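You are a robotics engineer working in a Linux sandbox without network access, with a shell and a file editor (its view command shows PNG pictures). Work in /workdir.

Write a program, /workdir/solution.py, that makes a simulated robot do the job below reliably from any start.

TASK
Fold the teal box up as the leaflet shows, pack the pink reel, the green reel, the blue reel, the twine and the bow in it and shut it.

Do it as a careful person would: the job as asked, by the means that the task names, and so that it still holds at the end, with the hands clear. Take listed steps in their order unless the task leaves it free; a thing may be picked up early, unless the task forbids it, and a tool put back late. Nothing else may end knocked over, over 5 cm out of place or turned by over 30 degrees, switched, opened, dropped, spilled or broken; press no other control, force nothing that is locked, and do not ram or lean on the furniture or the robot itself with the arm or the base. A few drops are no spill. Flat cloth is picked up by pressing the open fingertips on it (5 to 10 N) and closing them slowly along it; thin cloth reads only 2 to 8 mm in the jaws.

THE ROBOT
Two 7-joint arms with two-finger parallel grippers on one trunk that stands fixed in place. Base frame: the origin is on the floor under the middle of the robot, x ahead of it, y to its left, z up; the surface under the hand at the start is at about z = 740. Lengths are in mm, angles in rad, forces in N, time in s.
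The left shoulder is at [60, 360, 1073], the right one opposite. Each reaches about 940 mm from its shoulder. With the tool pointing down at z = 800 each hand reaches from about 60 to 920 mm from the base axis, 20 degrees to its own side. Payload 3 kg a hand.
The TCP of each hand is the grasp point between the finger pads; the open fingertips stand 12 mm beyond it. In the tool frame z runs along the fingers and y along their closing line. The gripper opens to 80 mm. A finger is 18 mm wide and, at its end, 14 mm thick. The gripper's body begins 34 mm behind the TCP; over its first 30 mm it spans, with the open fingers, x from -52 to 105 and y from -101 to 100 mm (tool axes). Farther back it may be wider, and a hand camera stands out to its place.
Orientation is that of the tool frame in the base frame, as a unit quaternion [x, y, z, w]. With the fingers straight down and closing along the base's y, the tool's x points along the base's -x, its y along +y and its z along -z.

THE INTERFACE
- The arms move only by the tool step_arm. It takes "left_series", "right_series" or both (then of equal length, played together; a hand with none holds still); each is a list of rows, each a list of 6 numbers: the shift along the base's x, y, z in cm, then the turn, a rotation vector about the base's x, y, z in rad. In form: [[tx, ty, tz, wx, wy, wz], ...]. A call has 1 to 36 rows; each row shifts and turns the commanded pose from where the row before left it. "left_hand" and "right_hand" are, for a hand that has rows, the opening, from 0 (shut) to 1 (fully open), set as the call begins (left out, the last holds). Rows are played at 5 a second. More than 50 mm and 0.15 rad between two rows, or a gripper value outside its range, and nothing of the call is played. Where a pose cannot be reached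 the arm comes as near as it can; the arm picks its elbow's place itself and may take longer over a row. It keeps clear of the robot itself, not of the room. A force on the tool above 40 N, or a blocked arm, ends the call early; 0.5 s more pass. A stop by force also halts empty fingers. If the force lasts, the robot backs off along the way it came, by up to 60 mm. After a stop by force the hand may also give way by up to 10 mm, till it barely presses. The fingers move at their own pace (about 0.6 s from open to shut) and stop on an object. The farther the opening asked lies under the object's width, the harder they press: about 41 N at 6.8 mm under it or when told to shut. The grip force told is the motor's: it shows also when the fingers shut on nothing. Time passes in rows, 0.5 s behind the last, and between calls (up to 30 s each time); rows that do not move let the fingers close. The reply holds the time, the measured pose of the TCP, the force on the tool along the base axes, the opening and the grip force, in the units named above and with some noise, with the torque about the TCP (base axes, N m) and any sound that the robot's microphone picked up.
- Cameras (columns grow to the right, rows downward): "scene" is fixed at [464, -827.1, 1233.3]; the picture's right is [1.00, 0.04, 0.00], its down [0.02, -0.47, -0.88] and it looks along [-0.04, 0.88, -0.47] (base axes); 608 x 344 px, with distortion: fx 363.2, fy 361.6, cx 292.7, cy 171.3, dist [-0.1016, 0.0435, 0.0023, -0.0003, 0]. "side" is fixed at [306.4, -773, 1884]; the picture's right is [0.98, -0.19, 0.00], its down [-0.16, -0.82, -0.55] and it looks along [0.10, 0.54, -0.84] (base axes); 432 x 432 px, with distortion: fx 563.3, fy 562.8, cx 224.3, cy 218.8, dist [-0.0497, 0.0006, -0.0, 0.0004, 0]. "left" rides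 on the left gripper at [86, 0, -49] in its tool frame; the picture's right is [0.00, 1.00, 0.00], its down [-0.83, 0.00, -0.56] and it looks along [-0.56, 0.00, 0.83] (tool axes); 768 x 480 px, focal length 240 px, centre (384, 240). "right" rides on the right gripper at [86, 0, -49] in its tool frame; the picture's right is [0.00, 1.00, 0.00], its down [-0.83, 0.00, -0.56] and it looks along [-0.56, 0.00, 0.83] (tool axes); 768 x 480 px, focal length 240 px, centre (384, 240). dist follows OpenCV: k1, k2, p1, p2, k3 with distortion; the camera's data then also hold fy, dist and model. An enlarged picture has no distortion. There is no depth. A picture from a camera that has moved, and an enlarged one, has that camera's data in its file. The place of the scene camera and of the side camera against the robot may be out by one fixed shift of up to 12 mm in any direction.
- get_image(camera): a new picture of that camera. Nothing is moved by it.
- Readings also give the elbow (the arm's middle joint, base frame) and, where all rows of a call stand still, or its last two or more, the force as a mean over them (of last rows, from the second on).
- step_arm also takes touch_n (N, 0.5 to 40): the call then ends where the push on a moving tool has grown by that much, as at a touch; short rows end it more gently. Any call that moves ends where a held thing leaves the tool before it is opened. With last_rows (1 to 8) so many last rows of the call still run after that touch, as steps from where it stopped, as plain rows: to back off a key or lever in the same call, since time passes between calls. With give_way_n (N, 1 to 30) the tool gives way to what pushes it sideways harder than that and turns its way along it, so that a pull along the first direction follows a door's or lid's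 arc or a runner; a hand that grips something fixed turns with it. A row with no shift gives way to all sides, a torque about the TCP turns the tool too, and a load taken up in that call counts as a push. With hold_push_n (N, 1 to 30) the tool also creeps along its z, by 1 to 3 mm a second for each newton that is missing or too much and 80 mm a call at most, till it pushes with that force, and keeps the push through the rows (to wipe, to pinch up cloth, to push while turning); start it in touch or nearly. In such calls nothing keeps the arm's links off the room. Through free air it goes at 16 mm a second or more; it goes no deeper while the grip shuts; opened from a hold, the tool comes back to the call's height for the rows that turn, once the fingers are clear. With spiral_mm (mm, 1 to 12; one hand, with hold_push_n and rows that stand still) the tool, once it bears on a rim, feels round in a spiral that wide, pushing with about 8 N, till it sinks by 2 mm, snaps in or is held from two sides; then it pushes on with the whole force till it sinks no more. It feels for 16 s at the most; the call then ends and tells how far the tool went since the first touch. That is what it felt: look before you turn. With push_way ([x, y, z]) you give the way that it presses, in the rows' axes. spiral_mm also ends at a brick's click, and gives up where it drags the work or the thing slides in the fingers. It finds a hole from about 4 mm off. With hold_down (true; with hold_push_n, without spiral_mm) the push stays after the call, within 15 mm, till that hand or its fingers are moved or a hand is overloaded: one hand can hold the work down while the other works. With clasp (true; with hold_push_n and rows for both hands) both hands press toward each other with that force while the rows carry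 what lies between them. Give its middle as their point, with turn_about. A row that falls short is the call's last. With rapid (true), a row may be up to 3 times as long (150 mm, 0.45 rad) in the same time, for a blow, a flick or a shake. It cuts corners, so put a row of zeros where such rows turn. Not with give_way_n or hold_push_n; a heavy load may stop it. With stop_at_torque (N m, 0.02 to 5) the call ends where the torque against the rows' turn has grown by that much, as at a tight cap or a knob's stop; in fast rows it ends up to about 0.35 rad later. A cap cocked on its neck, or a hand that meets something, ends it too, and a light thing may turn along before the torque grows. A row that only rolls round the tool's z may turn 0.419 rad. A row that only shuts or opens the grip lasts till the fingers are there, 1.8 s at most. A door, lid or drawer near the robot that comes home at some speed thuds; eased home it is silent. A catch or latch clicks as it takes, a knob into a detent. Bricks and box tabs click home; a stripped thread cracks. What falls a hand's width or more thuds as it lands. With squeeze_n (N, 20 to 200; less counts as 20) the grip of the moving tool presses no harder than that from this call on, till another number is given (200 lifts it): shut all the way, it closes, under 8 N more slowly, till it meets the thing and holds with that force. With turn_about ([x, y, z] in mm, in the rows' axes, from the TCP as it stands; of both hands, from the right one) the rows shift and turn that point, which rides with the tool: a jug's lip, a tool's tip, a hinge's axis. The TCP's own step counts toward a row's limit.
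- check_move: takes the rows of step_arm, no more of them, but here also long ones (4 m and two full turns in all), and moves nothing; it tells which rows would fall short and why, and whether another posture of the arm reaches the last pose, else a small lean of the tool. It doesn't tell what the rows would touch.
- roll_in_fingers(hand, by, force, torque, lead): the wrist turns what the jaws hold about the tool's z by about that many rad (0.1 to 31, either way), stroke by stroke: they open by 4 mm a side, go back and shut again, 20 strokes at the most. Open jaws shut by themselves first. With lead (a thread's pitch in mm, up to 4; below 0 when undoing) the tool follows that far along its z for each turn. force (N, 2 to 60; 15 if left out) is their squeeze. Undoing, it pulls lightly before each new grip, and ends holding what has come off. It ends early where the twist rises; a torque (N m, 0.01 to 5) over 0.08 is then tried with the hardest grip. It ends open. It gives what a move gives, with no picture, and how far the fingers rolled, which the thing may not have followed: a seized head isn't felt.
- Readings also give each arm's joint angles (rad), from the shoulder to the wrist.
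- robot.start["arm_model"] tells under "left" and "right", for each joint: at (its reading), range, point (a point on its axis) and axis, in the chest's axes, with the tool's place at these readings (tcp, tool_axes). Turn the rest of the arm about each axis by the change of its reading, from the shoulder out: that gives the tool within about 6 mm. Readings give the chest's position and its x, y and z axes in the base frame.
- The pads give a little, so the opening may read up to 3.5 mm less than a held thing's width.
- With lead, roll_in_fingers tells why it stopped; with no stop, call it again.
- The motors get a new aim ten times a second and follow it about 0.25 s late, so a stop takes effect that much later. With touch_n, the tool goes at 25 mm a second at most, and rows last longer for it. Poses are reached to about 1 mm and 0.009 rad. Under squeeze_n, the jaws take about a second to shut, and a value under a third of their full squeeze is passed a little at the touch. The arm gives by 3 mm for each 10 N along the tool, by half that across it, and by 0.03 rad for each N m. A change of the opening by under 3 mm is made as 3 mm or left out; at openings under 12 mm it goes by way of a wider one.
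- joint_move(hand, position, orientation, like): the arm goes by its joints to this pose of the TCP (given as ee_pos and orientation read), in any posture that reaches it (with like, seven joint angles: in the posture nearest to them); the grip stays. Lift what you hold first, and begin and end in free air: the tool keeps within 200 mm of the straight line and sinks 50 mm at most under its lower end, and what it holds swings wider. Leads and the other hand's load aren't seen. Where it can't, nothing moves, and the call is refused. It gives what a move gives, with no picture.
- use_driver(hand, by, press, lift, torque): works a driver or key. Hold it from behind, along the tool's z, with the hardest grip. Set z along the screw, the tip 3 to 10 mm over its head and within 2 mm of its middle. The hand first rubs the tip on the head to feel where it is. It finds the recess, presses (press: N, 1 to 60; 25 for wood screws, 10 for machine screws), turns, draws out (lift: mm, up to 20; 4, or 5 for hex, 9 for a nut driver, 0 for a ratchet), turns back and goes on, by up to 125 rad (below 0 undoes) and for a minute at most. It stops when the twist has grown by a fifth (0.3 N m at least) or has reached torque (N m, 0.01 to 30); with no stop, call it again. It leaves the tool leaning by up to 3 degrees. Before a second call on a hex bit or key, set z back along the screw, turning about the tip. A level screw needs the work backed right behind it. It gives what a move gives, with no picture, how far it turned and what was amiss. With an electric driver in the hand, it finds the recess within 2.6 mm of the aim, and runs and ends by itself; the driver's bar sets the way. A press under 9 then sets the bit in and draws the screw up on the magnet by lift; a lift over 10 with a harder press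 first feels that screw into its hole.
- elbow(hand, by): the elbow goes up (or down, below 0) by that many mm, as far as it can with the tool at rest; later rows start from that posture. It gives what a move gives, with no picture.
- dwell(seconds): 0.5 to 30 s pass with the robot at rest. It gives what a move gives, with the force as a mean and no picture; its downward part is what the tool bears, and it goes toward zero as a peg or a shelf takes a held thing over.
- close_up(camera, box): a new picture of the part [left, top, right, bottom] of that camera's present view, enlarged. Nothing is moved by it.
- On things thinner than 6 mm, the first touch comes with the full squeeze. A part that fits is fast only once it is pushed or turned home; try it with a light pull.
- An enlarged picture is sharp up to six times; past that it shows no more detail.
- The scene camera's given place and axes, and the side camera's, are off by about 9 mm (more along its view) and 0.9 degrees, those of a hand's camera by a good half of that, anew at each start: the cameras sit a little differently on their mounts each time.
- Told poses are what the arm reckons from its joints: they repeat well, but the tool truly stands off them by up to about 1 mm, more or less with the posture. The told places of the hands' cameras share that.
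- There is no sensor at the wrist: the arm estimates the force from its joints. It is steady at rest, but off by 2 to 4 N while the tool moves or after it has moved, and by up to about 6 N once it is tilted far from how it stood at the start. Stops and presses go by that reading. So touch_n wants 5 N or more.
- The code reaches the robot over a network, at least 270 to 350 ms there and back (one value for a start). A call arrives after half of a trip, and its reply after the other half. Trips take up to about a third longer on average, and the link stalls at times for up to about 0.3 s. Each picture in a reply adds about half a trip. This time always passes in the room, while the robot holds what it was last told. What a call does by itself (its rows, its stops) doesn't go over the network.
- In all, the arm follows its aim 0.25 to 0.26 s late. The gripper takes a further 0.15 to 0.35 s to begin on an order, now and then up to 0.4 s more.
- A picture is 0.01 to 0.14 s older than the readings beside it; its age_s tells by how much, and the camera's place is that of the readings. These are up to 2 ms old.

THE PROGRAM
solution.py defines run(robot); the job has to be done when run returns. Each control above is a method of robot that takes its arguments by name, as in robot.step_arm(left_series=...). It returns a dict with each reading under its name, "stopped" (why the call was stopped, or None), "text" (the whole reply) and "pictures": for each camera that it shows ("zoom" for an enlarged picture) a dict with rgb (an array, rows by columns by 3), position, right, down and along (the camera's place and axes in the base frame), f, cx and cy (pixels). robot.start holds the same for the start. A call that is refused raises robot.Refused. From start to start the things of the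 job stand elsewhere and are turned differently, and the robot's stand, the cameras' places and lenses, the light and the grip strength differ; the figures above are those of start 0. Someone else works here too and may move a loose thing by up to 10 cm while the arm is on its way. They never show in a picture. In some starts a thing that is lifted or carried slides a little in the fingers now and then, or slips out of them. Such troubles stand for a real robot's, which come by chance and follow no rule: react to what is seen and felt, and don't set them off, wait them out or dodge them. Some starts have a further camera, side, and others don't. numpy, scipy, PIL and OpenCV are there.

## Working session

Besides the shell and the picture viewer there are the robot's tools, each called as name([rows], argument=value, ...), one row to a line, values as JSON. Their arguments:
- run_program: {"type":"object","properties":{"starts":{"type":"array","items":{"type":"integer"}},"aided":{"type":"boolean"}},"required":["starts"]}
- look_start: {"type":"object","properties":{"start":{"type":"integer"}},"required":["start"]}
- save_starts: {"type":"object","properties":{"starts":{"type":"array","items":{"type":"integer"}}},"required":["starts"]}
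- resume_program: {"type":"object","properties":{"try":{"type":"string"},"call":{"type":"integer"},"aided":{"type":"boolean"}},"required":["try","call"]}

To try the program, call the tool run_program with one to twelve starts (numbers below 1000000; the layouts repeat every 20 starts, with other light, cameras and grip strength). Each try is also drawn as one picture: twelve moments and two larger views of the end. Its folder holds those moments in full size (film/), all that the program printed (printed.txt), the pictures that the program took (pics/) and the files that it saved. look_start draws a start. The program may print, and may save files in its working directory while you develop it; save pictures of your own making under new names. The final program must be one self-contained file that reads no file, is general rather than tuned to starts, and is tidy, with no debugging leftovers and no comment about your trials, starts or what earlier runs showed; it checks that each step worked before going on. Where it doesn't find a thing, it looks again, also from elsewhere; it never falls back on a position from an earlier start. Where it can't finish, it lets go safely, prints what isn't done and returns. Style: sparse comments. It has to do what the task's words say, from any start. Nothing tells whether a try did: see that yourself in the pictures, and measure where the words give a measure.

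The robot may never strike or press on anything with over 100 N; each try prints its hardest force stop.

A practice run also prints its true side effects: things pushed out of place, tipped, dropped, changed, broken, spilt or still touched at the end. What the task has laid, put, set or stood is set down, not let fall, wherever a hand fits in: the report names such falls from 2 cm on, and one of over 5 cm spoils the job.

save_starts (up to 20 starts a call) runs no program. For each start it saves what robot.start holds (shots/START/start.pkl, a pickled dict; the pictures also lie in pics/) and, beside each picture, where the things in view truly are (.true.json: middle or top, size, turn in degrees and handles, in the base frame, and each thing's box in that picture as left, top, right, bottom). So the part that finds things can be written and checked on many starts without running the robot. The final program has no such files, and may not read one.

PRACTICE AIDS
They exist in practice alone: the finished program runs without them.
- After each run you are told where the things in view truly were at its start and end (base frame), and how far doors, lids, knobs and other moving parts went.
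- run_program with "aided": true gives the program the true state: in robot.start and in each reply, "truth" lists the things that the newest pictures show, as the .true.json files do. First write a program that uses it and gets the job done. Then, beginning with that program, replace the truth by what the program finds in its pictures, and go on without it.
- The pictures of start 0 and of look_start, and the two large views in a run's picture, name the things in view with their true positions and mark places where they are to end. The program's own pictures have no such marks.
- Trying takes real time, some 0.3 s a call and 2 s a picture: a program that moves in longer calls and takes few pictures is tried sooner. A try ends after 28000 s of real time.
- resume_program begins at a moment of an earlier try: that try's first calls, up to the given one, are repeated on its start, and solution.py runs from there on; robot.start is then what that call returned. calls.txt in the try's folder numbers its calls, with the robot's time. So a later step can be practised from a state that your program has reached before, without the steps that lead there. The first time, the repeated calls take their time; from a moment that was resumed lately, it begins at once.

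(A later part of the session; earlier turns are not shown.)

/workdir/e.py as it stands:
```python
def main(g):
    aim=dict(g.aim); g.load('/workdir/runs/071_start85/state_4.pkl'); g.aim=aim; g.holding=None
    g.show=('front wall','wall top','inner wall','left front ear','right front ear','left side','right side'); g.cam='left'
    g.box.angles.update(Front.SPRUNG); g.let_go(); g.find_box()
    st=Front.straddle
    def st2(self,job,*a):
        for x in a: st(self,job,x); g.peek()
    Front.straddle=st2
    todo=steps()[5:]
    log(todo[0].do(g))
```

```bash
cd /workdir && cat pack.py; cat lg.sh fk.sh mk.sh
```

```text
GRIP_HEIGHT, OPEN_WIDE, OPEN_INSIDE = 7.5 + TIP, 68, 51
SLOTS = np.array([(0, 2), (40, 32), (-40, 32), (40, -28), (-40, -28)], float)
AZIMUTHS = np.arange(-165, -14, 15.0)
TRAY_MIDDLE, TRAY_HALF = vec(0, 1.75), vec(85, 74.75)


def upright(hand, azimuth):
    """Fingers down, closing across that azimuth, with the camera on the hand's own side."""
    return down(azimuth if hand == L else azimuth + 180)


def dip(rot):
    """How much lower than the middle between the open fingertips their lowest corner is."""
    return abs(rot[2, :2]) @ (FINGER_HALF, OPEN_WIDE / 2 + FINGER)


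def in_tray(points):
    """How far the points lie inside the tray's walls."""
    return (TRAY_HALF - abs(points[..., :2] - TRAY_MIDDLE)).min(-1)


def finger_room(spots, azimuth, gap, others):
    """How far the fingers round each spot stay from the other things and from the tray's walls."""
    def corners(back):
        return spots[:, None, :2] + np.array([(x, s * (gap / 2 + y), 0) for x in (-9, 0, 9) for s in (1, -1)
                                              for y in (0, back)]) @ down(azimuth).T[:, :2]

    walls = in_tray(corners(2 * FINGER)) * np.sign(in_tray(spots))[:, None]
    return np.min([walls.min(1)] + [np.linalg.norm(corners(FINGER) - p[:2], axis=2).min(1) - THING_WIDTH / 2 for p in others], 0)


def choose_slot(packed):
    """A free place on the tray's floor, and the azimuth at which the fingers fit in beside the thing."""
    spots = np.stack(np.meshgrid(np.arange(-56, 57, 2.0), np.arange(-44, 51, 2.0)), -1).reshape(-1, 2)
    apart = np.min([np.full(len(spots), 4.0)] + [np.linalg.norm(spots - p[:2], axis=1) - THING_WIDTH for p in packed], 0)
    spare = np.minimum([finger_room(spots, a, OPEN_INSIDE, packed) + 1 for a in AZIMUTHS], apart)
    off = (np.linalg.norm(spots[:, None] - SLOTS, axis=2) + 5 * np.arange(len(SLOTS))).min(1)
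    row, column = np.unravel_index((5 * spare - off - 0.01 * abs(AZIMUTHS[:, None] + 90)).argmax(), spare.shape)
    if spare[row, column] < -1:
        raise Trouble('there is no room left in the box')
    return vec(*spots[column], CARD + GRIP_HEIGHT), AZIMUTHS[row]


def hand_room(job, poses):
    """How far the hand stays from the tall things and the box at these poses."""
    corners = np.concatenate([p + HAND_CORNERS @ rot.T for p, rot in poses])
    body = np.array(HAND, float)
    centres = np.array([p + body[:, :3] @ rot.T for p, rot in poses])
    to_box = np.linalg.norm(centres[:, :, None] - outline_of(job.box), axis=3).min(2) - body[:, 3]
    return min(job.room.clearance(at_poses(job.box.pose[None], corners), 0)[0], to_box.min())


def route(job, hand, goal, rot, height):
    """Way points to over the goal that keep off the lid and the leaflet; `height` gives the TCP's for each place."""
    start, first = job.aim_pos(hand), job.aim_rot(hand)
    azimuths = [np.degrees(np.arctan2(-SIDE[hand] * r[1, 0], r[0, 0])) for r in (first, rot)]
    azimuths = (np.array(azimuths) + 90) % 360 - 90

    def through(via):
        corners = np.array([start, (start + goal) / 2 + via, goal])
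        marks = np.r_[0, np.linalg.norm(np.diff(corners[:, :2], axis=0), axis=1).cumsum() + (0.1, 0.2)]
        way = []
        for share in np.linspace(0, 1, int(marks[2] / 24) + 3)[1:]:
            p = vec(*[np.interp(share * marks[2], marks, column) for column in corners.T])
            way.append((vec(*p[:2], height(p)), job.reaching(hand, p, down(-SIDE[hand] * np.interp(share, (0, 1), azimuths)))))
        return min(hand_room(job, way), 20) - 0.03 * marks[2], way

    detours = [vec(x, y, 0) for x in (0, 70, 140, -70) for y in (0, -90)]
    return max(map(through, detours), key=lambda item: item[0])[1]


def look_inside(job, hand):
    """Notes which things lie on the tray's floor, and where."""
    job.transit(hand, [(vec(0, 12 * SIDE[hand], 160), upright(hand, -90))], 80)
    view = job.look(hand)
    for name in THINGS:
        for place in job.sightings(view, name, CARD):
            if in_tray(job.in_frame(place)) > 14:
                job.packed[name], job.things[name] = job.in_frame(place), place


class Pack(Step):
    yaws = (165, 195)
    stations = [station(L, *SLOTS[k], CARD + GRIP_HEIGHT, a) for k, a in ((1, -135), (2, -45), (3, -45), (4, -135))]

    def __init__(self, thing):
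        self.thing, self.name = thing, 'packing the ' + thing

    def do(self, job):
        job.release()
        if self.thing in job.packed:
            return True
        if self.thing not in job.things:
            self.search(job)
        if in_tray(job.in_frame(job.things[self.thing])) > 0:
            job.stand_by(R, 330)
            look_inside(job, L)
            if self.thing not in job.packed:
                del job.things[self.thing]
            return self.thing in job.packed
        slot, azimuth = choose_slot(job.packed.values())
        hand, rot = self.choose_grip(job, slot, azimuth)
        job.stand_by(other(hand), 330 if hand == L else -480)
        spot = self.approach(job, hand, rot)
        origin = self.pick_up(job, hand, spot, job.reaching(hand, spot, rot))
        try:
            self.carry(job, hand, slot, upright(hand, azimuth))
            job.check_unmoved(hand)
            self.set_down(job, hand, slot, OPEN_INSIDE)
        except Trouble:
            if self.held(job, hand):
                self.carry(job, hand, job.in_frame(origin), rot)
                self.set_down(job, hand, job.in_frame(origin), OPEN_WIDE)
            del job.things[self.thing]
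            raise
        job.packed[self.thing], job.things[self.thing] = slot, job.origin + job.axes @ slot
        look_inside(job, hand)
        return True

    def search(self, job):
        job.stand_by(R, 330)
        look_inside(job, L)
        for x, y, azimuth in ((450, 150, 180), (650, 200, 90), (420, 350, 90), (600, -20, 180)):
            if self.thing in job.things:
                return
            job.transit(L, [(vec(*job.aim_pos(L)[:2], 280), None), (job.in_frame(vec(x, y, TABLE + 280)), job.axes.T @ down(azimuth))])
            job.note_things(job.view(L))
        for view in job.look_over():
            job.note_things(view)
        if self.thing not in job.things:
            raise Trouble('it was not found')

    def choose_grip(self, job, slot, azimuth):
        spot = vec(*job.in_frame(job.things[self.thing])[:2], 6 + GRIP_HEIGHT)
        others = [job.in_frame(p) for name, p in job.things.items() if name != self.thing]
        options = []
        for hand in (L, R):
            short = max(abs(job.beyond_reach(hand, spot)) - 60, abs(job.beyond_reach(hand, slot)) - 15, 0)
            for a in np.r_[AZIMUTHS, 0, 15]:
                rot = job.reaching(hand, spot, upright(hand, a))
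                spare = min(hand_room(job, [(spot, rot)]), finger_room(spot[None], a, OPEN_WIDE, others)[0], 18)
                options.append((spare - 20 * short - 2 * dip(rot) - 0.02 * abs(a - azimuth) + 10 * SIDE[hand], short, hand, a))
        _, short, hand, a = max(options)
        if short > 10:
            raise Trouble('it is out of reach')
        return hand, upright(hand, a)

    def approach(self, job, hand, rot):
        """Looks at the thing from above and from aslant; gives the middle of its underside."""
        spot = job.in_frame(job.things[self.thing])
        vantage = job.within_reach(hand, vec(*(spot - 50 * rot[:, 0])[:2], 120), 775)
        job.travel({hand: [(vec(*job.aim_pos(hand)[:2], max(job.aim_pos(hand)[2], 160)), None)]}, {hand: OPEN_WIDE})
        job.transit(hand, route(job, hand, vantage, rot, lambda p: 120 if p[1] < 0 else 190) + [(vantage, rot)])
        views, expected = [job.view(hand)], job.things.pop(self.thing)
        job.note_things(views[0])
        if np.linalg.norm(job.things.get(self.thing, 0) - expected) > 25:
            raise Trouble('it was not where it had been seen')
        spot = job.in_frame(job.things[self.thing])
        job.travel({hand: [(vec(*spot[:2], 70), job.reaching(hand, spot, rot), 20)]})
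        views.append(job.view(hand))
        pairs = [(np.linalg.norm(a - b), floor, a) for floor in range(0, 30, 2)
                 for a in job.sightings(views[0], self.thing, floor)[:1] for b in job.sightings(views[1], self.thing, floor)[:1]]
        apart, floor, place = min(pairs, key=lambda pair: pair[0], default=(np.inf, 0, 0))
        if apart > 7:
            del job.things[self.thing]
            job.note_things(views[1])
            raise Trouble('it was not where it had been seen')
        return vec(*job.in_frame(place)[:2], floor)

    def pick_up(self, job, hand, spot, rot):
        """Feels for what the thing stands on and grips it; gives the TCP's place in the base frame."""
        job.travel({hand: [(spot + 48 * UP, rot, 10)]})
        if job.touch(hand, -UP, 48 - TIP - dip(rot) - 9, step=3) is not None:
            del job.things[self.thing]
            raise Trouble('the fingers came down on something')
        floor = job.touch(hand, -UP, 20, step=0.7)
        grip = spot + GRIP_HEIGHT * UP
        if floor is not None:
            grip[2] = floor[2] + max(GRIP_HEIGHT - TIP - dip(rot), 1.5)
        job.go(hand, (grip, rot, 4), rest=1)
        job.go(hand, (grip, rot), grip=0, rest=8, squeeze_n=20)
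        if not self.held(job, hand):
            job.go(hand, (grip, rot), grip=OPEN_WIDE, rest=4)
            del job.things[self.thing]
            raise Trouble('it was not gripped')
        return job.origin + job.axes @ grip

    def held(self, job, hand):
        return 33 < job.width(hand) < 47.5

    def carry(self, job, hand, goal, rot):
        def height(p):
            return GRIP_HEIGHT + np.interp(-in_tray(p), (55, 85), (60, 38))

        start = job.aim_pos(hand)
        way = [(vec(*start[:2], height(start)), None, 8)] + route(job, hand, goal, rot, height)
        if job.go(hand, *way, rest=2) or not self.held(job, hand):
            raise Trouble('it slipped out of the fingers')

    def set_down(self, job, hand, goal, gap):
        job.travel({hand: [(vec(*goal[:2], job.aim_pos(hand)[2]), None, 5)]})
        if job.touch(hand, -UP, job.aim_pos(hand)[2] - goal[2] - 12, step=4) is not None:
            raise Trouble('something is in the way')
        job.touch(hand, -UP, 17, step=0.7)
        if not self.held(job, hand):
            raise Trouble('it slipped out of the fingers')
        job.go(hand, (job.aim_pos(hand), None), grip=gap, rest=5)
        job.go(hand, (job.aim_pos(hand) + 50 * UP, None, 6))
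        job.rise(hand)


def on_lid(wall, lid, s, off):
    """The point `s` from the lid's crease and `off` outside the lid, for these angles of back wall and lid."""
    e = wall + lid
    return vec(0, 81.5 + 47.4 * cosd(wall) + s * cosd(e) + off * sind(e), 1.5 + 47.4 * sind(wall) + s * sind(e) - off * cosd(e))


class Shut(Step):
    """The right hand swings the lid over, with its rear finger backing the wall; the left one tucks the flap in."""

    name, yaws = 'shutting the lid', (165, 195)
    stations = [station(L, 0, -78, 68, -90, 35, -90), station(R, 0, 345, 80, 180, 30, 90), station(R, 0, 50, 45, 180, 30, 90)]

    def push(self, e, off=0.0, step=6, slid=0.0):
        """The right hand's way point with its front finger on the lid, which stands at `e` degrees."""
        rot = self.stations[1][2]
        lid = np.interp(e, (36, 100, 110, 180), (6, 12, 20, 90))
        if e < 150:
            s, edge = np.interp(e, (36, 102, 111, 117, 150), (130, 145, 145, 84, 85)), 40 + FINGER
        else:
            s, edge = np.interp(e, (150, 158, 161, 180), (72, 72, 71.5, 67.5)), 40
        return on_lid(e - lid, lid, s - slid, CARD / 2 + off) - rot @ vec(0, -edge, TIP), rot, step

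    def tuck(self, e, way, r=32.0, off=0.0, step=2.5):
        """The left hand's way point on the flap, which points in the direction `way`."""
        rot = down(-90, 20, -90)
        along, face = vec(0, cosd(way), sind(way)), vec(0, sind(way), -cosd(way))
        return on_lid(90, e - 90, 152, 0) + r * along + (CARD / 2 + off) * face - rot @ vec(-7.5, 0, TIP - 1), rot, step

    def do(self, job):
        first, rot, _ = self.push(30)
        job.hold(*self.stations[0], force=18)
        job.come_down(R, first + (0, 45, 0), rot, 80, 200)
        job.go(R, *[self.push(e) for e in range(30, 134, 3)], rest=1)
        job.holding, middle = None, job.origin
        job.go(L, (job.aim_pos(L) + 20 * UP, None, 8), (vec(0, -150, 95), self.tuck(0, 0)[1]), grip=30, rest=2)
        job.sync(L)
        job.go(R, *[self.push(e, -1, 4) for e in range(135, 160, 2)], rest=1)
        job.look(L, {'back': 90, 'lid': 67})
        slid = job.in_frame(middle)[1]  # once let go, the box yields to the lid's spring
        job.go(R, self.push(159, -1, 2, slid), rest=1)
        job.go(L, self.tuck(161, 212, off=16, step=10))
        job.go(L, *[self.tuck(161, way, off=(206 - way) * (1 / 15 + slid / 120)) for way in range(206, 265, 4)], rest=1)
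        end, lean, _ = self.tuck(167.5, 263, 25, -4 - slid / 2)
        job.move({L: [(end, lean, np.linalg.norm(end - job.aim_pos(L)) / 6.9)],
                  R: [self.push(e, -1, 9, slid) for e in np.linspace(159, 167.5, 8)[1:]]}, rest=2)
        job.go(L, (job.aim_pos(L) + (0, -20, 2), None, 3), (vec(0, -130, 95), None))
        job.go(R, *[self.push(e, -3, 2, slid) for e in range(168, 181, 2)], rest=2)
        job.go(R, (job.aim_pos(R) + (0, 4, 0), None, 2), (job.aim_pos(R) + (0, 6, 25), None, 3), rest=4)
        job.rise(R, 190)
        shut = {'back': 88, 'lid': 94, 'flap': 86, ('wing', 1): 91, ('wing', -1): 91}
        job.stand_by(R, 330)
        job.transit(L, [(vec(0, -130, 220), None), (job.within_reach(L, vec(60, -70, 220)), down(0))], 80)
        ajar = ((88, 84), (85, 72), (70, 60), (50, 50), (45, 30))
        job.look(L, shut, *[{'back': back, 'lid': lid, 'flap': 55} for back, lid in ajar])
        return job.box.angles['back'] + job.box.angles['lid'] > 175
#!/bin/bash
# lg.sh RUN : summary ; lg.sh RUN t0 t1 : detail
f=$(ls -d runs/$1*)/log.txt
if [ -z "$2" ]; then grep -v "^    t" $f | grep -v "^  look" | cut -c1-${W:-110}; else awk -v a=$2 -v b=$3 '/^    t/{t=substr($1,2)+0} t>=a&&t<=b' $f | cut -c3-${W:-190}; fi
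#!/bin/bash
python3 fake.py "$@" 2>&1 | cut -c1-220 > f.txt; grep -c " ok " f.txt; awk '/FAIL|^  |Error/{print;next} {if (substr($6,4)+0<4 || substr($7,4,4)+0<0.03) print}' f.txt
#!/bin/bash
cat core.py kin.py vis.py room.py job.py steps.py pack.py main.py dev.py e.py > solution.py; python3 -c "import solution" ; rm -f log.txt
```

```bash
cd /workdir && echo "def main(g): work(g,steps())" > e.py && ./mk.sh
```

```text
(no output)
```

run_program(starts=[100,105,108,113,104,106,107,109], aided=true)

```text
start 100: the program ran to its end; ended at 1597 s after 712 calls; force stops 2, the hardest at 55 N; side effects: none; picture: runs/075_start100/film.png
truly, at the start (base frame, mm): teal box middle [425.0, -58.0, 741.0], turned -162.0 degrees; pink reel middle [356.0, 350.0, 757.0], turned -168.0 degrees; teal box inside top [425.0, -59.0, 743.0], turned -162.0 degrees; green reel middle [443.0, 326.0, 757.0], turned -168.0 degrees; blue reel middle [373.0, 268.0, 757.0], turned -168.0 degrees; twine middle [460.0, 243.0, 757.0], turned -168.0 degrees; bow middle [391.0, 186.0, 757.0], turned -168.0 degrees; teal box left front ear middle [495.0, 79.0, 741.0], turned to -0.0 degrees (shut 90.0, open 0.0); teal box left side middle [529.0, -23.0, 741.0], turned to 0.0 degrees (shut 90.0, open 0.0); teal box front wall middle [392.0, 42.0, 741.0], turned to -0.0 degrees (shut 90.0, open 0.0); teal box wall top middle [383.0, 68.0, 741.0], turned to -0.0 degrees (shut 90.0, open 0.0); teal box inner wall middle [375.0, 93.0, 741.0], turned to 0.0 degrees (shut 90.0, open 0.0); box leaflet middle [735.0, 32.0, 873.0], turned -72.0 degrees; yellow t-shirt middle [502.0, 609.0, 770.0], its own corners (two of the hem, then the upper outer ends) [[471.0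, 596.0, 751.0], [496.0, 592.0, 741.0], [561.0, 524.0, 741.0], [478.0, 709.0, 742.0]], the middle of its top edge [547.0, 626.0, 742.0], 22% lying open; gift wrap work board middle [412.0, 276.0, 744.0], turned -168.0 degrees; teal box left back ear middle [562.0, -123.0, 741.0], turned to 0.0 degrees (shut 90.0, open 0.0)
truly, at the end (base frame, mm): teal box middle [518.0, -111.0, 741.0], turned -173.0 degrees; pink reel middle [519.0, -113.0, 752.0], turned 117.0 degrees; teal box inside top [518.0, -112.0, 743.0], turned -173.0 degrees; green reel middle [481.0, -147.0, 752.0], turned -168.0 degrees; blue reel middle [562.0, -136.0, 752.0], turned -168.0 degrees; twine middle [476.0, -89.0, 752.0], turned -168.0 degrees; bow middle [550.0, -80.0, 752.0], turned -168.0 degrees; teal box wall top middle [508.0, -33.0, 789.0], turned to 89.8 degrees (shut 90.0, open 0.0); teal box right front ear middle [451.0, -40.0, 765.0], turned to 89.6 degrees (shut 90.0, open 0.0); teal box lid middle [519.0, -118.0, 787.0], turned to 93.8 degrees (shut 90.0, open 0.0); teal box lid flap middle [509.0, -41.0, 766.0], turned to 85.8 degrees (shut 90.0, open 0.0); teal box inner wall middle [509.0, -36.0, 765.0], turned to 89.3 degrees (shut 90.0, open 0.0); teal box front wall middle [508.0, -29.0, 765.0], turned to 89.4 degrees (shut 90.0, open 0.0); teal box right lid wing middle [439.0, -125.0, 769.0], turned to 93.5 degrees (shut 90.0, open 0.0); teal box right side middle [432.0, -122.0, 765.0], turned to 89.4 degrees (shut 90.0, open 0.0); teal box left front ear middle [565.0, -26.0, 765.0], turned to 89.6 degrees (shut 90.0, open 0.0)
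truly, parts that move: teal box left front ear turns from 90 (shut) to 0 (open) degrees: -0 at the start, -63.2 to 169.3 on the way, 89.6 at the end; teal box left side turns from 90 (shut) to 0 (open) degrees: 0 at the start, 0 to 157.2 on the way, 89.2 at the end; teal box front wall turns from 90 (shut) to 0 (open) degrees: -0 at the start, -0 to 90.8 on the way, 89.4 at the end; teal box wall top turns from 90 (shut) to 0 (open) degrees: -0 at the start, -0 to 98.1 on the way, 89.8 at the end; teal box inner wall turns from 90 (shut) to 0 (open) degrees: 0 at the start, 0 to 105.2 on the way, 89.3 at the end; teal box left back ear turns from 90 (shut) to 0 (open) degrees: 0 at the start, -63.2 to 171.9 on the way, 89.4 at the end; teal box back wall turns from 90 (shut) to 0 (open) degrees: -0 at the start, -0.2 to 90.6 on the way, 87.4 at the end; teal box right back ear turns from 90 (shut) to 0 (open) degrees: 0 at the start, -67.6 to 171.7 on the way, 89.4 at the end
Looking again: a hand met more force than it should
Looking again: a hand met more force than it should
DONE t1597

start 105: the program ran to its end; ended at 1566 s after 687 calls; force stops 0; side effects: none; picture: runs/075_start105/film.png
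truly, at the start (base frame, mm): teal box middle [437.0, 6.0, 741.0], turned 177.0 degrees; pink reel middle [480.0, 345.0, 757.0], turned -138.0 degrees; teal box inside top [437.0, 4.0, 743.0], turned 177.0 degrees; green reel middle [568.0, 368.0, 757.0], turned -138.0 degrees; blue reel middle [536.0, 283.0, 757.0], turned -138.0 degrees; twine middle [624.0, 305.0, 757.0], turned -138.0 degrees; bow middle [593.0, 221.0, 757.0], turned -138.0 degrees; teal box left side middle [547.0, 0.0, 741.0], turned to 0.0 degrees (shut 90.0, open 0.0); teal box front wall middle [442.0, 111.0, 741.0], turned to -0.0 degrees (shut 90.0, open 0.0); teal box left front ear middle [552.0, 107.0, 741.0], turned to -0.0 degrees (shut 90.0, open 0.0); yellow t-shirt middle [502.0, 609.0, 770.0], its own corners (two of the hem, then the upper outer ends) [[471.0, 596.0, 751.0], [496.0, 592.0, 741.0], [561.0, 524.0, 741.0], [478.0, 709.0, 742.0]], the middle of its top edge [547.0, 626.0, 742.0], 22% lying open; teal box back wall middle [431.0, -100.0, 741.0], turned to -0.0 degrees (shut 90.0, open 0.0); teal box wall top middle [444.0, 138.0, 741.0], turned to -0.0 degrees (shut 90.0, open 0.0); teal box left back ear middle [541.0, -105.0, 741.0], turned to 0.0 degrees (shut 90.0, open 0.0); teal box inner wall middle [445.0, 164.0, 741.0], turned to 0.0 degrees (shut 90.0, open 0.0); teal box right side middle [327.0, 11.0, 741.0], turned to 0.0 degrees (shut 90.0, open 0.0)
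truly, at the end (base frame, mm): teal box middle [487.0, 78.0, 741.0], turned -178.0 degrees; pink reel middle [486.0, 77.0, 752.0], turned -152.0 degrees; teal box inside top [487.0, 76.0, 743.0], turned -178.0 degrees; green reel middle [446.0, 47.0, 752.0], turned -167.0 degrees; blue reel middle [526.0, 48.0, 752.0], turned -140.0 degrees; twine middle [447.0, 104.0, 752.0], turned -138.0 degrees; bow middle [523.0, 107.0, 752.0], turned -138.0 degrees; teal box wall top middle [483.0, 156.0, 789.0], turned to 82.9 degrees (shut 90.0, open 0.0); teal box right front ear middle [426.0, 154.0, 765.0], turned to 89.6 degrees (shut 90.0, open 0.0); teal box lid middle [487.0, 71.0, 787.0], turned to 93.8 degrees (shut 90.0, open 0.0); teal box inner wall middle [483.0, 152.0, 766.0], turned to 96.2 degrees (shut 90.0, open 0.0); teal box lid flap middle [484.0, 148.0, 766.0], turned to 85.9 degrees (shut 90.0, open 0.0); teal box front wall middle [483.0, 159.0, 765.0], turned to 89.4 degrees (shut 90.0, open 0.0); teal box right lid wing middle [406.0, 70.0, 769.0], turned to 92.8 degrees (shut 90.0, open 0.0); teal box right side middle [400.0, 74.0, 765.0], turned to 89.4 degrees (shut 90.0, open 0.0); teal box left front ear middle [541.0, 158.0, 765.0], turned to 89.6 degrees (shut 90.0, open 0.0)
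truly, parts that move: teal box left side turns from 90 (shut) to 0 (open) degrees: 0 at the start, 0 to 159.4 on the way, 88.9 at the end; teal box front wall turns from 90 (shut) to 0 (open) degrees: -0 at the start, -0 to 90.7 on the way, 89.4 at the end; teal box left front ear turns from 90 (shut) to 0 (open) degrees: -0 at the start, -71.9 to 169.6 on the way, 89.6 at the end; teal box back wall turns from 90 (shut) to 0 (open) degrees: -0 at the start, -1.6 to 90.7 on the way, 87.4 at the end; teal box wall top turns from 90 (shut) to 0 (open) degrees: -0 at the start, -0 to 98.2 on the way, 82.9 at the end; teal box left back ear turns from 90 (shut) to 0 (open) degrees: 0 at the start, -71.8 to 172 on the way, 89.6 at the end; teal box inner wall turns from 90 (shut) to 0 (open) degrees: 0 at the start, -1.2 to 106.3 on the way, 96.2 at the end; teal box right side turns from 90 (shut) to 0 (open) degrees: 0 at the start, 0 to 159.7 on the way, 89.4 at the end
DONE t1566

start 108: the program ran to its end; ended at 1439 s after 669 calls; force stops 1, the hardest at 40 N; side effects: none; picture: runs/075_start108/film.png
truly, at the start (base frame, mm): teal box middle [421.0, -28.0, 741.0], turned -175.0 degrees; pink reel middle [501.0, 297.0, 757.0], turned 95.0 degrees; teal box inside top [421.0, -29.0, 743.0], turned -175.0 degrees; green reel middle [466.0, 214.0, 757.0], turned 95.0 degrees; blue reel middle [417.0, 290.0, 757.0], turned 95.0 degrees; twine middle [383.0, 206.0, 757.0], turned 95.0 degrees; bow middle [334.0, 282.0, 757.0], turned 95.0 degrees; teal box left side middle [530.0, -19.0, 741.0], turned to 0.0 degrees (shut 90.0, open 0.0); teal box left front ear middle [521.0, 88.0, 741.0], turned to -0.0 degrees (shut 90.0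, open 0.0); teal box front wall middle [412.0, 77.0, 741.0], turned to -0.0 degrees (shut 90.0, open 0.0); teal box wall top middle [410.0, 104.0, 741.0], turned to -0.0 degrees (shut 90.0, open 0.0); teal box inner wall middle [407.0, 130.0, 741.0], turned to 0.0 degrees (shut 90.0, open 0.0); teal box left back ear middle [539.0, -123.0, 741.0], turned to 0.0 degrees (shut 90.0, open 0.0); teal box back wall middle [429.0, -133.0, 741.0], turned to -0.0 degrees (shut 90.0, open 0.0); gift wrap work board middle [421.0, 250.0, 744.0], turned 95.0 degrees; teal box right side middle [311.0, -37.0, 741.0], turned to 0.0 degrees (shut 90.0, open 0.0)
truly, at the end (base frame, mm): teal box middle [490.0, 76.0, 741.0], turned -178.0 degrees; pink reel middle [488.0, 76.0, 752.0], turned 126.0 degrees; teal box inside top [490.0, 74.0, 743.0], turned -178.0 degrees; green reel middle [452.0, 45.0, 752.0], turned 81.0 degrees; blue reel middle [528.0, 48.0, 752.0], turned 96.0 degrees; twine middle [449.0, 103.0, 752.0], turned 95.0 degrees; bow middle [522.0, 99.0, 762.0], turned -28.0 degrees; teal box wall top middle [488.0, 155.0, 789.0], turned to 84.0 degrees (shut 90.0, open 0.0); teal box right front ear middle [430.0, 153.0, 765.0], turned to 89.6 degrees (shut 90.0, open 0.0); teal box lid middle [491.0, 69.0, 786.0], turned to 94.1 degrees (shut 90.0, open 0.0); teal box inner wall middle [488.0, 151.0, 766.0], turned to 95.1 degrees (shut 90.0, open 0.0); teal box lid flap middle [488.0, 146.0, 765.0], turned to 85.6 degrees (shut 90.0, open 0.0); teal box front wall middle [488.0, 158.0, 765.0], turned to 89.4 degrees (shut 90.0, open 0.0); teal box right lid wing middle [409.0, 69.0, 768.0], turned to 92.6 degrees (shut 90.0, open 0.0); teal box right side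 middle [404.0, 73.0, 765.0], turned to 89.4 degrees (shut 90.0, open 0.0); teal box left front ear middle [545.0, 156.0, 765.0], turned to 89.6 degrees (shut 90.0, open 0.0)
truly, parts that move: teal box left side turns from 90 (shut) to 0 (open) degrees: 0 at the start, 0 to 155.8 on the way, 88.9 at the end; teal box left front ear turns from 90 (shut) to 0 (open) degrees: -0 at the start, -58.4 to 169.6 on the way, 89.6 at the end; teal box front wall turns from 90 (shut) to 0 (open) degrees: -0 at the start, -0 to 90.8 on the way, 89.4 at the end; teal box wall top turns from 90 (shut) to 0 (open) degrees: -0 at the start, -0 to 98.7 on the way, 84 at the end; teal box inner wall turns from 90 (shut) to 0 (open) degrees: 0 at the start, 0 to 103.8 on the way, 95.1 at the end; teal box left back ear turns from 90 (shut) to 0 (open) degrees: 0 at the start, -58.3 to 172 on the way, 89.6 at the end; teal box back wall turns from 90 (shut) to 0 (open) degrees: -0 at the start, -1.5 to 90.6 on the way, 87.4 at the end; teal box right side turns from 90 (shut) to 0 (open) degrees: 0 at the start, 0 to 159.7 on the way, 89.4 at the end
Looking again: a hand met more force than it should
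DONE t1439

start 113: the program ran to its end; ended at 1454 s after 666 calls; force stops 0; side effects: none; picture: runs/075_start113/film.png
truly, at the start (base frame, mm): teal box middle [546.0, -307.0, 741.0], turned -163.0 degrees; pink reel middle [670.0, -1.0, 757.0], turned 2.0 degrees; teal box inside top [546.0, -308.0, 743.0], turned -163.0 degrees; green reel middle [589.0, 38.0, 757.0], turned 2.0 degrees; blue reel middle [667.0, 83.0, 757.0], turned 2.0 degrees; twine middle [585.0, 122.0, 757.0], turned 2.0 degrees; bow middle [664.0, 167.0, 757.0], turned 2.0 degrees; teal box back wall middle [576.0, -408.0, 741.0], turned to -0.0 degrees (shut 90.0, open 0.0); teal box left back ear middle [681.0, -375.0, 741.0], turned to 0.0 degrees (shut 90.0, open 0.0); teal box right back ear middle [471.0, -439.0, 741.0], turned to 0.0 degrees (shut 90.0, open 0.0); teal box lid middle [605.0, -503.0, 741.0], turned to 0.0 degrees (shut 90.0, open 0.0); teal box left side middle [651.0, -275.0, 741.0], turned to 0.0 degrees (shut 90.0, open 0.0); teal box right side middle [440.0, -338.0, 741.0], turned to 0.0 degrees (shut 90.0, open 0.0); teal box left lid wing middle [702.0, -478.0, 741.0], turned to 0.0 degrees (shut 90.0, open 0.0); gift wrap work board middle [627.0, 81.0, 744.0], turned 2.0 degrees; teal box right lid wing middle [510.0, -535.0, 741.0], turned to 0.0 degrees (shut 90.0, open 0.0)
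truly, at the end (base frame, mm): teal box middle [539.0, -152.0, 741.0], turned -179.0 degrees; pink reel middle [538.0, -155.0, 752.0], turned 2.0 degrees; teal box inside top [539.0, -154.0, 743.0], turned -179.0 degrees; green reel middle [500.0, -186.0, 752.0], turned 2.0 degrees; blue reel middle [577.0, -182.0, 752.0], turned 1.0 degrees; twine middle [502.0, -128.0, 752.0], turned 2.0 degrees; bow middle [576.0, -126.0, 752.0], turned 2.0 degrees; teal box wall top middle [538.0, -74.0, 789.0], turned to 84.6 degrees (shut 90.0, open 0.0); teal box right front ear middle [480.0, -75.0, 765.0], turned to 89.6 degrees (shut 90.0, open 0.0); teal box lid middle [539.0, -159.0, 787.0], turned to 93.9 degrees (shut 90.0, open 0.0); teal box inner wall middle [538.0, -77.0, 766.0], turned to 94.5 degrees (shut 90.0, open 0.0); teal box lid flap middle [538.0, -82.0, 766.0], turned to 85.7 degrees (shut 90.0, open 0.0); teal box front wall middle [538.0, -70.0, 765.0], turned to 89.4 degrees (shut 90.0, open 0.0); teal box right lid wing middle [458.0, -158.0, 769.0], turned to 92.6 degrees (shut 90.0, open 0.0); teal box right side middle [453.0, -154.0, 765.0], turned to 89.4 degrees (shut 90.0, open 0.0); teal box left front ear middle [596.0, -73.0, 765.0], turned to 89.6 degrees (shut 90.0, open 0.0)
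truly, parts that move: teal box back wall turns from 90 (shut) to 0 (open) degrees: -0 at the start, -1.7 to 90.6 on the way, 87.4 at the end; teal box left back ear turns from 90 (shut) to 0 (open) degrees: 0 at the start, -56.8 to 171.9 on the way, 89.5 at the end; teal box right back ear turns from 90 (shut) to 0 (open) degrees: 0 at the start, -64 to 171.5 on the way, 89.6 at the end; teal box lid turns from 90 (shut) to 0 (open) degrees: 0 at the start, 0 to 93.9 on the way, 93.9 at the end; teal box left side turns from 90 (shut) to 0 (open) degrees: 0 at the start, 0 to 155.4 on the way, 88.9 at the end; teal box right side turns from 90 (shut) to 0 (open) degrees: 0 at the start, 0 to 157.4 on the way, 89.4 at the end; teal box left lid wing turns from 90 (shut) to 0 (open) degrees: 0 at the start, 0 to 172 on the way, 94.1 at the end; teal box right lid wing turns from 90 (shut) to 0 (open) degrees: 0 at the start, 0 to 172 on the way, 92.6 at the end
DONE t1454

start 104: the program ran to its end; ended at 1383 s after 611 calls; force stops 0; side effects: none; picture: runs/075_start104/film.png
truly, at the start (base frame, mm): teal box middle [536.0, -190.0, 741.0], turned 147.0 degrees; pink reel middle [636.0, 279.0, 757.0], turned 153.0 degrees; teal box inside top [535.0, -191.0, 743.0], turned 147.0 degrees; green reel middle [689.0, 205.0, 757.0], turned 153.0 degrees; blue reel middle [598.0, 204.0, 757.0], turned 153.0 degrees; twine middle [651.0, 130.0, 757.0], turned 153.0 degrees; bow middle [560.0, 129.0, 757.0], turned 153.0 degrees; teal box front wall middle [593.0, -101.0, 741.0], turned to -0.0 degrees (shut 90.0, open 0.0); teal box wall top middle [608.0, -79.0, 741.0], turned to -0.0 degrees (shut 90.0, open 0.0); teal box left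 front ear middle [687.0, -159.0, 741.0], turned to -0.0 degrees (shut 90.0, open 0.0); teal box inner wall middle [622.0, -56.0, 741.0], turned to 0.0 degrees (shut 90.0, open 0.0); teal box left side middle [629.0, -249.0, 741.0], turned to 0.0 degrees (shut 90.0, open 0.0); teal box right front ear middle [502.0, -40.0, 741.0], turned to -0.0 degrees (shut 90.0, open 0.0); teal box right side middle [444.0, -130.0, 741.0], turned to 0.0 degrees (shut 90.0, open 0.0); gift wrap work board middle [634.0, 186.0, 744.0], turned 153.0 degrees; teal box back wall middle [480.0, -279.0, 741.0], turned to -0.0 degrees (shut 90.0, open 0.0)
truly, at the end (base frame, mm): teal box middle [544.0, -100.0, 741.0], turned -177.0 degrees; pink reel middle [542.0, -103.0, 752.0], turned 153.0 degrees; teal box inside top [545.0, -101.0, 743.0], turned -177.0 degrees; green reel middle [506.0, -134.0, 752.0], turned 153.0 degrees; blue reel middle [585.0, -129.0, 752.0], turned -177.0 degrees; twine middle [505.0, -74.0, 752.0], turned 153.0 degrees; bow middle [581.0, -72.0, 752.0], turned 153.0 degrees; teal box wall top middle [541.0, -21.0, 789.0], turned to 85.5 degrees (shut 90.0, open 0.0); teal box lid middle [545.0, -107.0, 786.0], turned to 94.1 degrees (shut 90.0, open 0.0); teal box right front ear middle [484.0, -24.0, 765.0], turned to 89.6 degrees (shut 90.0, open 0.0); teal box inner wall middle [541.0, -25.0, 766.0], turned to 93.6 degrees (shut 90.0, open 0.0); teal box lid flap middle [541.0, -30.0, 765.0], turned to 85.6 degrees (shut 90.0, open 0.0); teal box front wall middle [541.0, -18.0, 765.0], turned to 89.4 degrees (shut 90.0, open 0.0); teal box right lid wing middle [464.0, -108.0, 768.0], turned to 94.1 degrees (shut 90.0, open 0.0); teal box right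 side middle [458.0, -104.0, 765.0], turned to 89.4 degrees (shut 90.0, open 0.0); teal box left front ear middle [598.0, -19.0, 765.0], turned to 89.6 degrees (shut 90.0, open 0.0)
truly, parts that move: teal box front wall turns from 90 (shut) to 0 (open) degrees: -0 at the start, -0 to 90.8 on the way, 89.4 at the end; teal box wall top turns from 90 (shut) to 0 (open) degrees: -0 at the start, -0 to 98.4 on the way, 85.5 at the end; teal box left front ear turns from 90 (shut) to 0 (open) degrees: -0 at the start, -62.6 to 170.4 on the way, 89.6 at the end; teal box inner wall turns from 90 (shut) to 0 (open) degrees: 0 at the start, -0.2 to 106.9 on the way, 93.6 at the end; teal box left side turns from 90 (shut) to 0 (open) degrees: 0 at the start, 0 to 157.1 on the way, 89 at the end; teal box right front ear turns from 90 (shut) to 0 (open) degrees: -0 at the start, -69 to 169.6 on the way, 89.6 at the end; teal box right side turns from 90 (shut) to 0 (open) degrees: 0 at the start, 0 to 158.6 on the way, 89.4 at the end; teal box back wall turns from 90 (shut) to 0 (open) degrees: -0 at the start, -1.6 to 90.6 on the way, 87.4 at the end
DONE t1383

start 106: the program ran to its end; ended at 1481 s after 646 calls; force stops 0; side effects: none; picture: runs/075_start106/film.png
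truly, at the start (base frame, mm): teal box middle [565.0, -247.0, 741.0], turned 141.0 degrees; pink reel middle [465.0, 201.0, 757.0], turned -144.0 degrees; teal box inside top [564.0, -249.0, 743.0], turned 141.0 degrees; green reel middle [555.0, 215.0, 757.0], turned -144.0 degrees; blue reel middle [515.0, 133.0, 757.0], turned -144.0 degrees; twine middle [604.0, 147.0, 757.0], turned -144.0 degrees; bow middle [564.0, 66.0, 757.0], turned -144.0 degrees; gift wrap work board middle [547.0, 157.0, 744.0], turned -144.0 degrees; teal box right side middle [480.0, -178.0, 741.0], turned to 0.0 degrees (shut 90.0, open 0.0); teal box front wall middle [632.0, -166.0, 741.0], turned to -0.0 degrees (shut 90.0, open 0.0); teal box right front ear middle [548.0, -95.0, 741.0], turned to -0.0 degrees (shut 90.0, open 0.0); yellow t-shirt middle [602.0, 509.0, 770.0], its own corners (two of the hem, then the upper outer ends) [[571.0, 496.0, 751.0], [596.0, 492.0, 741.0], [661.0, 424.0, 741.0], [578.0, 609.0, 742.0]], the middle of its top edge [647.0, 526.0, 742.0], 22% lying open; teal box wall top middle [649.0, -145.0, 741.0], turned to -0.0 degrees (shut 90.0, open 0.0); teal box inner wall middle [665.0, -124.0, 741.0], turned to 0.0 degrees (shut 90.0, open 0.0); teal box back wall middle [499.0, -329.0, 741.0], turned to -0.0 degrees (shut 90.0, open 0.0); teal box right back ear middle [414.0, -259.0, 741.0], turned to 0.0 degrees (shut 90.0, open 0.0)
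truly, at the end (base frame, mm): teal box middle [551.0, -104.0, 741.0], turned -179.0 degrees; pink reel middle [550.0, -108.0, 752.0], turned -114.0 degrees; teal box inside top [551.0, -105.0, 743.0], turned -179.0 degrees; green reel middle [510.0, -137.0, 752.0], turned -174.0 degrees; blue reel middle [592.0, -133.0, 752.0], turned -144.0 degrees; twine middle [513.0, -78.0, 752.0], turned -144.0 degrees; bow middle [586.0, -77.0, 752.0], turned -144.0 degrees; teal box wall top middle [550.0, -25.0, 789.0], turned to 82.0 degrees (shut 90.0, open 0.0); teal box lid middle [551.0, -111.0, 788.0], turned to 93.2 degrees (shut 90.0, open 0.0); teal box right front ear middle [492.0, -26.0, 765.0], turned to 89.6 degrees (shut 90.0, open 0.0); teal box lid flap middle [550.0, -33.0, 768.0], turned to 86.4 degrees (shut 90.0, open 0.0); teal box inner wall middle [550.0, -29.0, 766.0], turned to 97.0 degrees (shut 90.0, open 0.0); teal box front wall middle [549.0, -22.0, 765.0], turned to 89.4 degrees (shut 90.0, open 0.0); teal box right lid wing middle [470.0, -109.0, 770.0], turned to 93.2 degrees (shut 90.0, open 0.0); teal box right side middle [464.0, -105.0, 765.0], turned to 89.3 degrees (shut 90.0, open 0.0); teal box left front ear middle [607.0, -24.0, 765.0], turned to 89.6 degrees (shut 90.0, open 0.0)
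truly, parts that move: teal box right side turns from 90 (shut) to 0 (open) degrees: 0 at the start, 0 to 158.7 on the way, 89.3 at the end; teal box front wall turns from 90 (shut) to 0 (open) degrees: -0 at the start, -0 to 90.8 on the way, 89.4 at the end; teal box right front ear turns from 90 (shut) to 0 (open) degrees: -0 at the start, -69.7 to 170 on the way, 89.6 at the end; teal box wall top turns from 90 (shut) to 0 (open) degrees: -0 at the start, -0 to 98.4 on the way, 82 at the end; teal box inner wall turns from 90 (shut) to 0 (open) degrees: 0 at the start, -1.2 to 105.6 on the way, 97 at the end; teal box back wall turns from 90 (shut) to 0 (open) degrees: -0 at the start, -1.6 to 90.4 on the way, 87.4 at the end; teal box right back ear turns from 90 (shut) to 0 (open) degrees: 0 at the start, -69.7 to 171.6 on the way, 89.6 at the end; teal box left side turns from 90 (shut) to 0 (open) degrees: 0 at the start, 0 to 155.1 on the way, 88.8 at the end
DONE t1481

start 107: the program ran to its end; ended at 1293 s after 584 calls; force stops 0; side effects: none; picture: runs/075_start107/film.png
truly, at the start (base frame, mm): teal box middle [539.0, -32.0, 741.0], turned -163.0 degrees; pink reel middle [584.0, 337.0, 757.0], turned -158.0 degrees; teal box inside top [540.0, -34.0, 743.0], turned -163.0 degrees; green reel middle [674.0, 328.0, 757.0], turned -158.0 degrees; blue reel middle [616.0, 259.0, 757.0], turned -158.0 degrees; twine middle [706.0, 250.0, 757.0], turned -158.0 degrees; bow middle [648.0, 181.0, 757.0], turned -158.0 degrees; teal box right side middle [434.0, -65.0, 741.0], turned to 0.0 degrees (shut 90.0, open 0.0); teal box right front ear middle [402.0, 37.0, 741.0], turned to -0.0 degrees (shut 90.0, open 0.0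); teal box front wall middle [508.0, 68.0, 741.0], turned to -0.0 degrees (shut 90.0, open 0.0); teal box right back ear middle [466.0, -165.0, 741.0], turned to 0.0 degrees (shut 90.0, open 0.0); teal box back wall middle [571.0, -132.0, 741.0], turned to -0.0 degrees (shut 90.0, open 0.0); teal box wall top middle [500.0, 94.0, 741.0], turned to -0.0 degrees (shut 90.0, open 0.0); yellow t-shirt middle [602.0, 559.0, 770.0], its own corners (two of the hem, then the upper outer ends) [[571.0, 546.0, 751.0], [596.0, 542.0, 741.0], [661.0, 474.0, 741.0], [578.0, 659.0, 742.0]], the middle of its top edge [647.0, 576.0, 742.0], 22% lying open; teal box inner wall middle [492.0, 119.0, 741.0], turned to 0.0 degrees (shut 90.0, open 0.0); teal box left side middle [645.0, 1.0, 741.0], turned to 0.0 degrees (shut 90.0, open 0.0)
truly, at the end (base frame, mm): teal box middle [524.0, -44.0, 741.0], turned -173.0 degrees; teal box inside top [524.0, -46.0, 743.0], turned -173.0 degrees; green reel middle [489.0, -80.0, 752.0], turned -158.0 degrees; blue reel middle [569.0, -71.0, 752.0], turned -157.0 degrees; twine middle [485.0, -22.0, 752.0], turned -157.0 degrees; bow middle [560.0, -13.0, 752.0], turned -158.0 degrees; teal box wall top middle [515.0, 34.0, 789.0], turned to 83.4 degrees (shut 90.0, open 0.0); teal box right front ear middle [458.0, 27.0, 765.0], turned to 89.6 degrees (shut 90.0, open 0.0); teal box lid middle [525.0, -51.0, 787.0], turned to 94.0 degrees (shut 90.0, open 0.0); teal box inner wall middle [515.0, 30.0, 766.0], turned to 95.7 degrees (shut 90.0, open 0.0); teal box lid flap middle [516.0, 26.0, 766.0], turned to 85.7 degrees (shut 90.0, open 0.0); teal box front wall middle [514.0, 37.0, 765.0], turned to 89.4 degrees (shut 90.0, open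 0.0); teal box right lid wing middle [444.0, -58.0, 768.0], turned to 92.6 degrees (shut 90.0, open 0.0); teal box right side middle [438.0, -54.0, 765.0], turned to 89.4 degrees (shut 90.0, open 0.0); teal box left front ear middle [572.0, 41.0, 765.0], turned to 89.6 degrees (shut 90.0, open 0.0); teal box right back ear middle [474.0, -129.0, 765.0], turned to 89.6 degrees (shut 90.0, open 0.0)
truly, parts that move: teal box right side turns from 90 (shut) to 0 (open) degrees: 0 at the start, 0 to 159.1 on the way, 89.4 at the end; teal box right front ear turns from 90 (shut) to 0 (open) degrees: -0 at the start, -71.3 to 171.1 on the way, 89.6 at the end; teal box front wall turns from 90 (shut) to 0 (open) degrees: -0 at the start, -0 to 90.8 on the way, 89.4 at the end; teal box right back ear turns from 90 (shut) to 0 (open) degrees: 0 at the start, -71.2 to 171.4 on the way, 89.6 at the end; teal box back wall turns from 90 (shut) to 0 (open) degrees: -0 at the start, -1.6 to 90.7 on the way, 87.4 at the end; teal box wall top turns from 90 (shut) to 0 (open) degrees: -0 at the start, -0 to 98.5 on the way, 83.4 at the end; teal box inner wall turns from 90 (shut) to 0 (open) degrees: 0 at the start, -1.1 to 106.4 on the way, 95.7 at the end; teal box left side turns from 90 (shut) to 0 (open) degrees: 0 at the start, 0 to 151.9 on the way, 88.9 at the end
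DONE t1293

start 109: the program ran to its end; ended at 1440 s after 649 calls; force stops 0; side effects: none; picture: runs/075_start109/film.png
truly, at the start (base frame, mm): teal box middle [642.0, -219.0, 741.0], turned 156.0 degrees; pink reel middle [649.0, 257.0, 757.0], turned 102.0 degrees; teal box inside top [641.0, -221.0, 743.0], turned 156.0 degrees; green reel middle [625.0, 170.0, 757.0], turned 102.0 degrees; blue reel middle [567.0, 239.0, 757.0], turned 102.0 degrees; twine middle [543.0, 152.0, 757.0], turned 102.0 degrees; bow middle [485.0, 221.0, 757.0], turned 102.0 degrees; gift wrap work board middle [575.0, 200.0, 744.0], turned 102.0 degrees; teal box right side middle [542.0, -174.0, 741.0], turned to 0.0 degrees (shut 90.0, open 0.0); teal box front wall middle [686.0, -124.0, 741.0], turned to -0.0 degrees (shut 90.0, open 0.0); teal box right front ear middle [586.0, -76.0, 741.0], turned to -0.0 degrees (shut 90.0, open 0.0); teal box wall top middle [697.0, -99.0, 741.0], turned to -0.0 degrees (shut 90.0, open 0.0); teal box back wall middle [598.0, -315.0, 741.0], turned to -0.0 degrees (shut 90.0, open 0.0); teal box right back ear middle [498.0, -269.0, 741.0], turned to 0.0 degrees (shut 90.0, open 0.0); teal box inner wall middle [708.0, -75.0, 741.0], turned to 0.0 degrees (shut 90.0, open 0.0); teal box left side middle [742.0, -265.0, 741.0], turned to 0.0 degrees (shut 90.0, open 0.0)
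truly, at the end (base frame, mm): teal box middle [561.0, -89.0, 741.0], turned -179.0 degrees; pink reel middle [562.0, -89.0, 752.0], turned 133.0 degrees; teal box inside top [561.0, -91.0, 743.0], turned -179.0 degrees; green reel middle [523.0, -121.0, 752.0], turned 103.0 degrees; blue reel middle [603.0, -118.0, 752.0], turned 88.0 degrees; twine middle [523.0, -63.0, 752.0], turned 108.0 degrees; bow middle [600.0, -60.0, 752.0], turned 103.0 degrees; teal box wall top middle [559.0, -10.0, 789.0], turned to 88.4 degrees (shut 90.0, open 0.0); teal box right front ear middle [502.0, -12.0, 765.0], turned to 89.6 degrees (shut 90.0, open 0.0); teal box lid middle [561.0, -96.0, 787.0], turned to 93.7 degrees (shut 90.0, open 0.0); teal box lid flap middle [560.0, -19.0, 766.0], turned to 86.0 degrees (shut 90.0, open 0.0); teal box inner wall middle [559.0, -14.0, 766.0], turned to 90.8 degrees (shut 90.0, open 0.0); teal box front wall middle [559.0, -7.0, 765.0], turned to 89.4 degrees (shut 90.0, open 0.0); teal box right lid wing middle [480.0, -95.0, 769.0], turned to 93.9 degrees (shut 90.0, open 0.0); teal box right side middle [474.0, -91.0, 765.0], turned to 89.3 degrees (shut 90.0, open 0.0); teal box left front ear middle [617.0, -9.0, 765.0], turned to 89.6 degrees (shut 90.0, open 0.0)
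truly, parts that move: teal box right side turns from 90 (shut) to 0 (open) degrees: 0 at the start, 0 to 157 on the way, 89.3 at the end; teal box front wall turns from 90 (shut) to 0 (open) degrees: -0 at the start, -0 to 90.9 on the way, 89.4 at the end; teal box right front ear turns from 90 (shut) to 0 (open) degrees: -0 at the start, -63.4 to 169.9 on the way, 89.6 at the end; teal box wall top turns from 90 (shut) to 0 (open) degrees: -0 at the start, -0 to 98.4 on the way, 88.4 at the end; teal box back wall turns from 90 (shut) to 0 (open) degrees: -0 at the start, -1.6 to 90.6 on the way, 87.4 at the end; teal box right back ear turns from 90 (shut) to 0 (open) degrees: 0 at the start, -63.3 to 170.8 on the way, 89.4 at the end; teal box inner wall turns from 90 (shut) to 0 (open) degrees: 0 at the start, -1.1 to 105.7 on the way, 90.8 at the end; teal box left side turns from 90 (shut) to 0 (open) degrees: 0 at the start, 0 to 150 on the way, 89.1 at the end
DONE t1440
```

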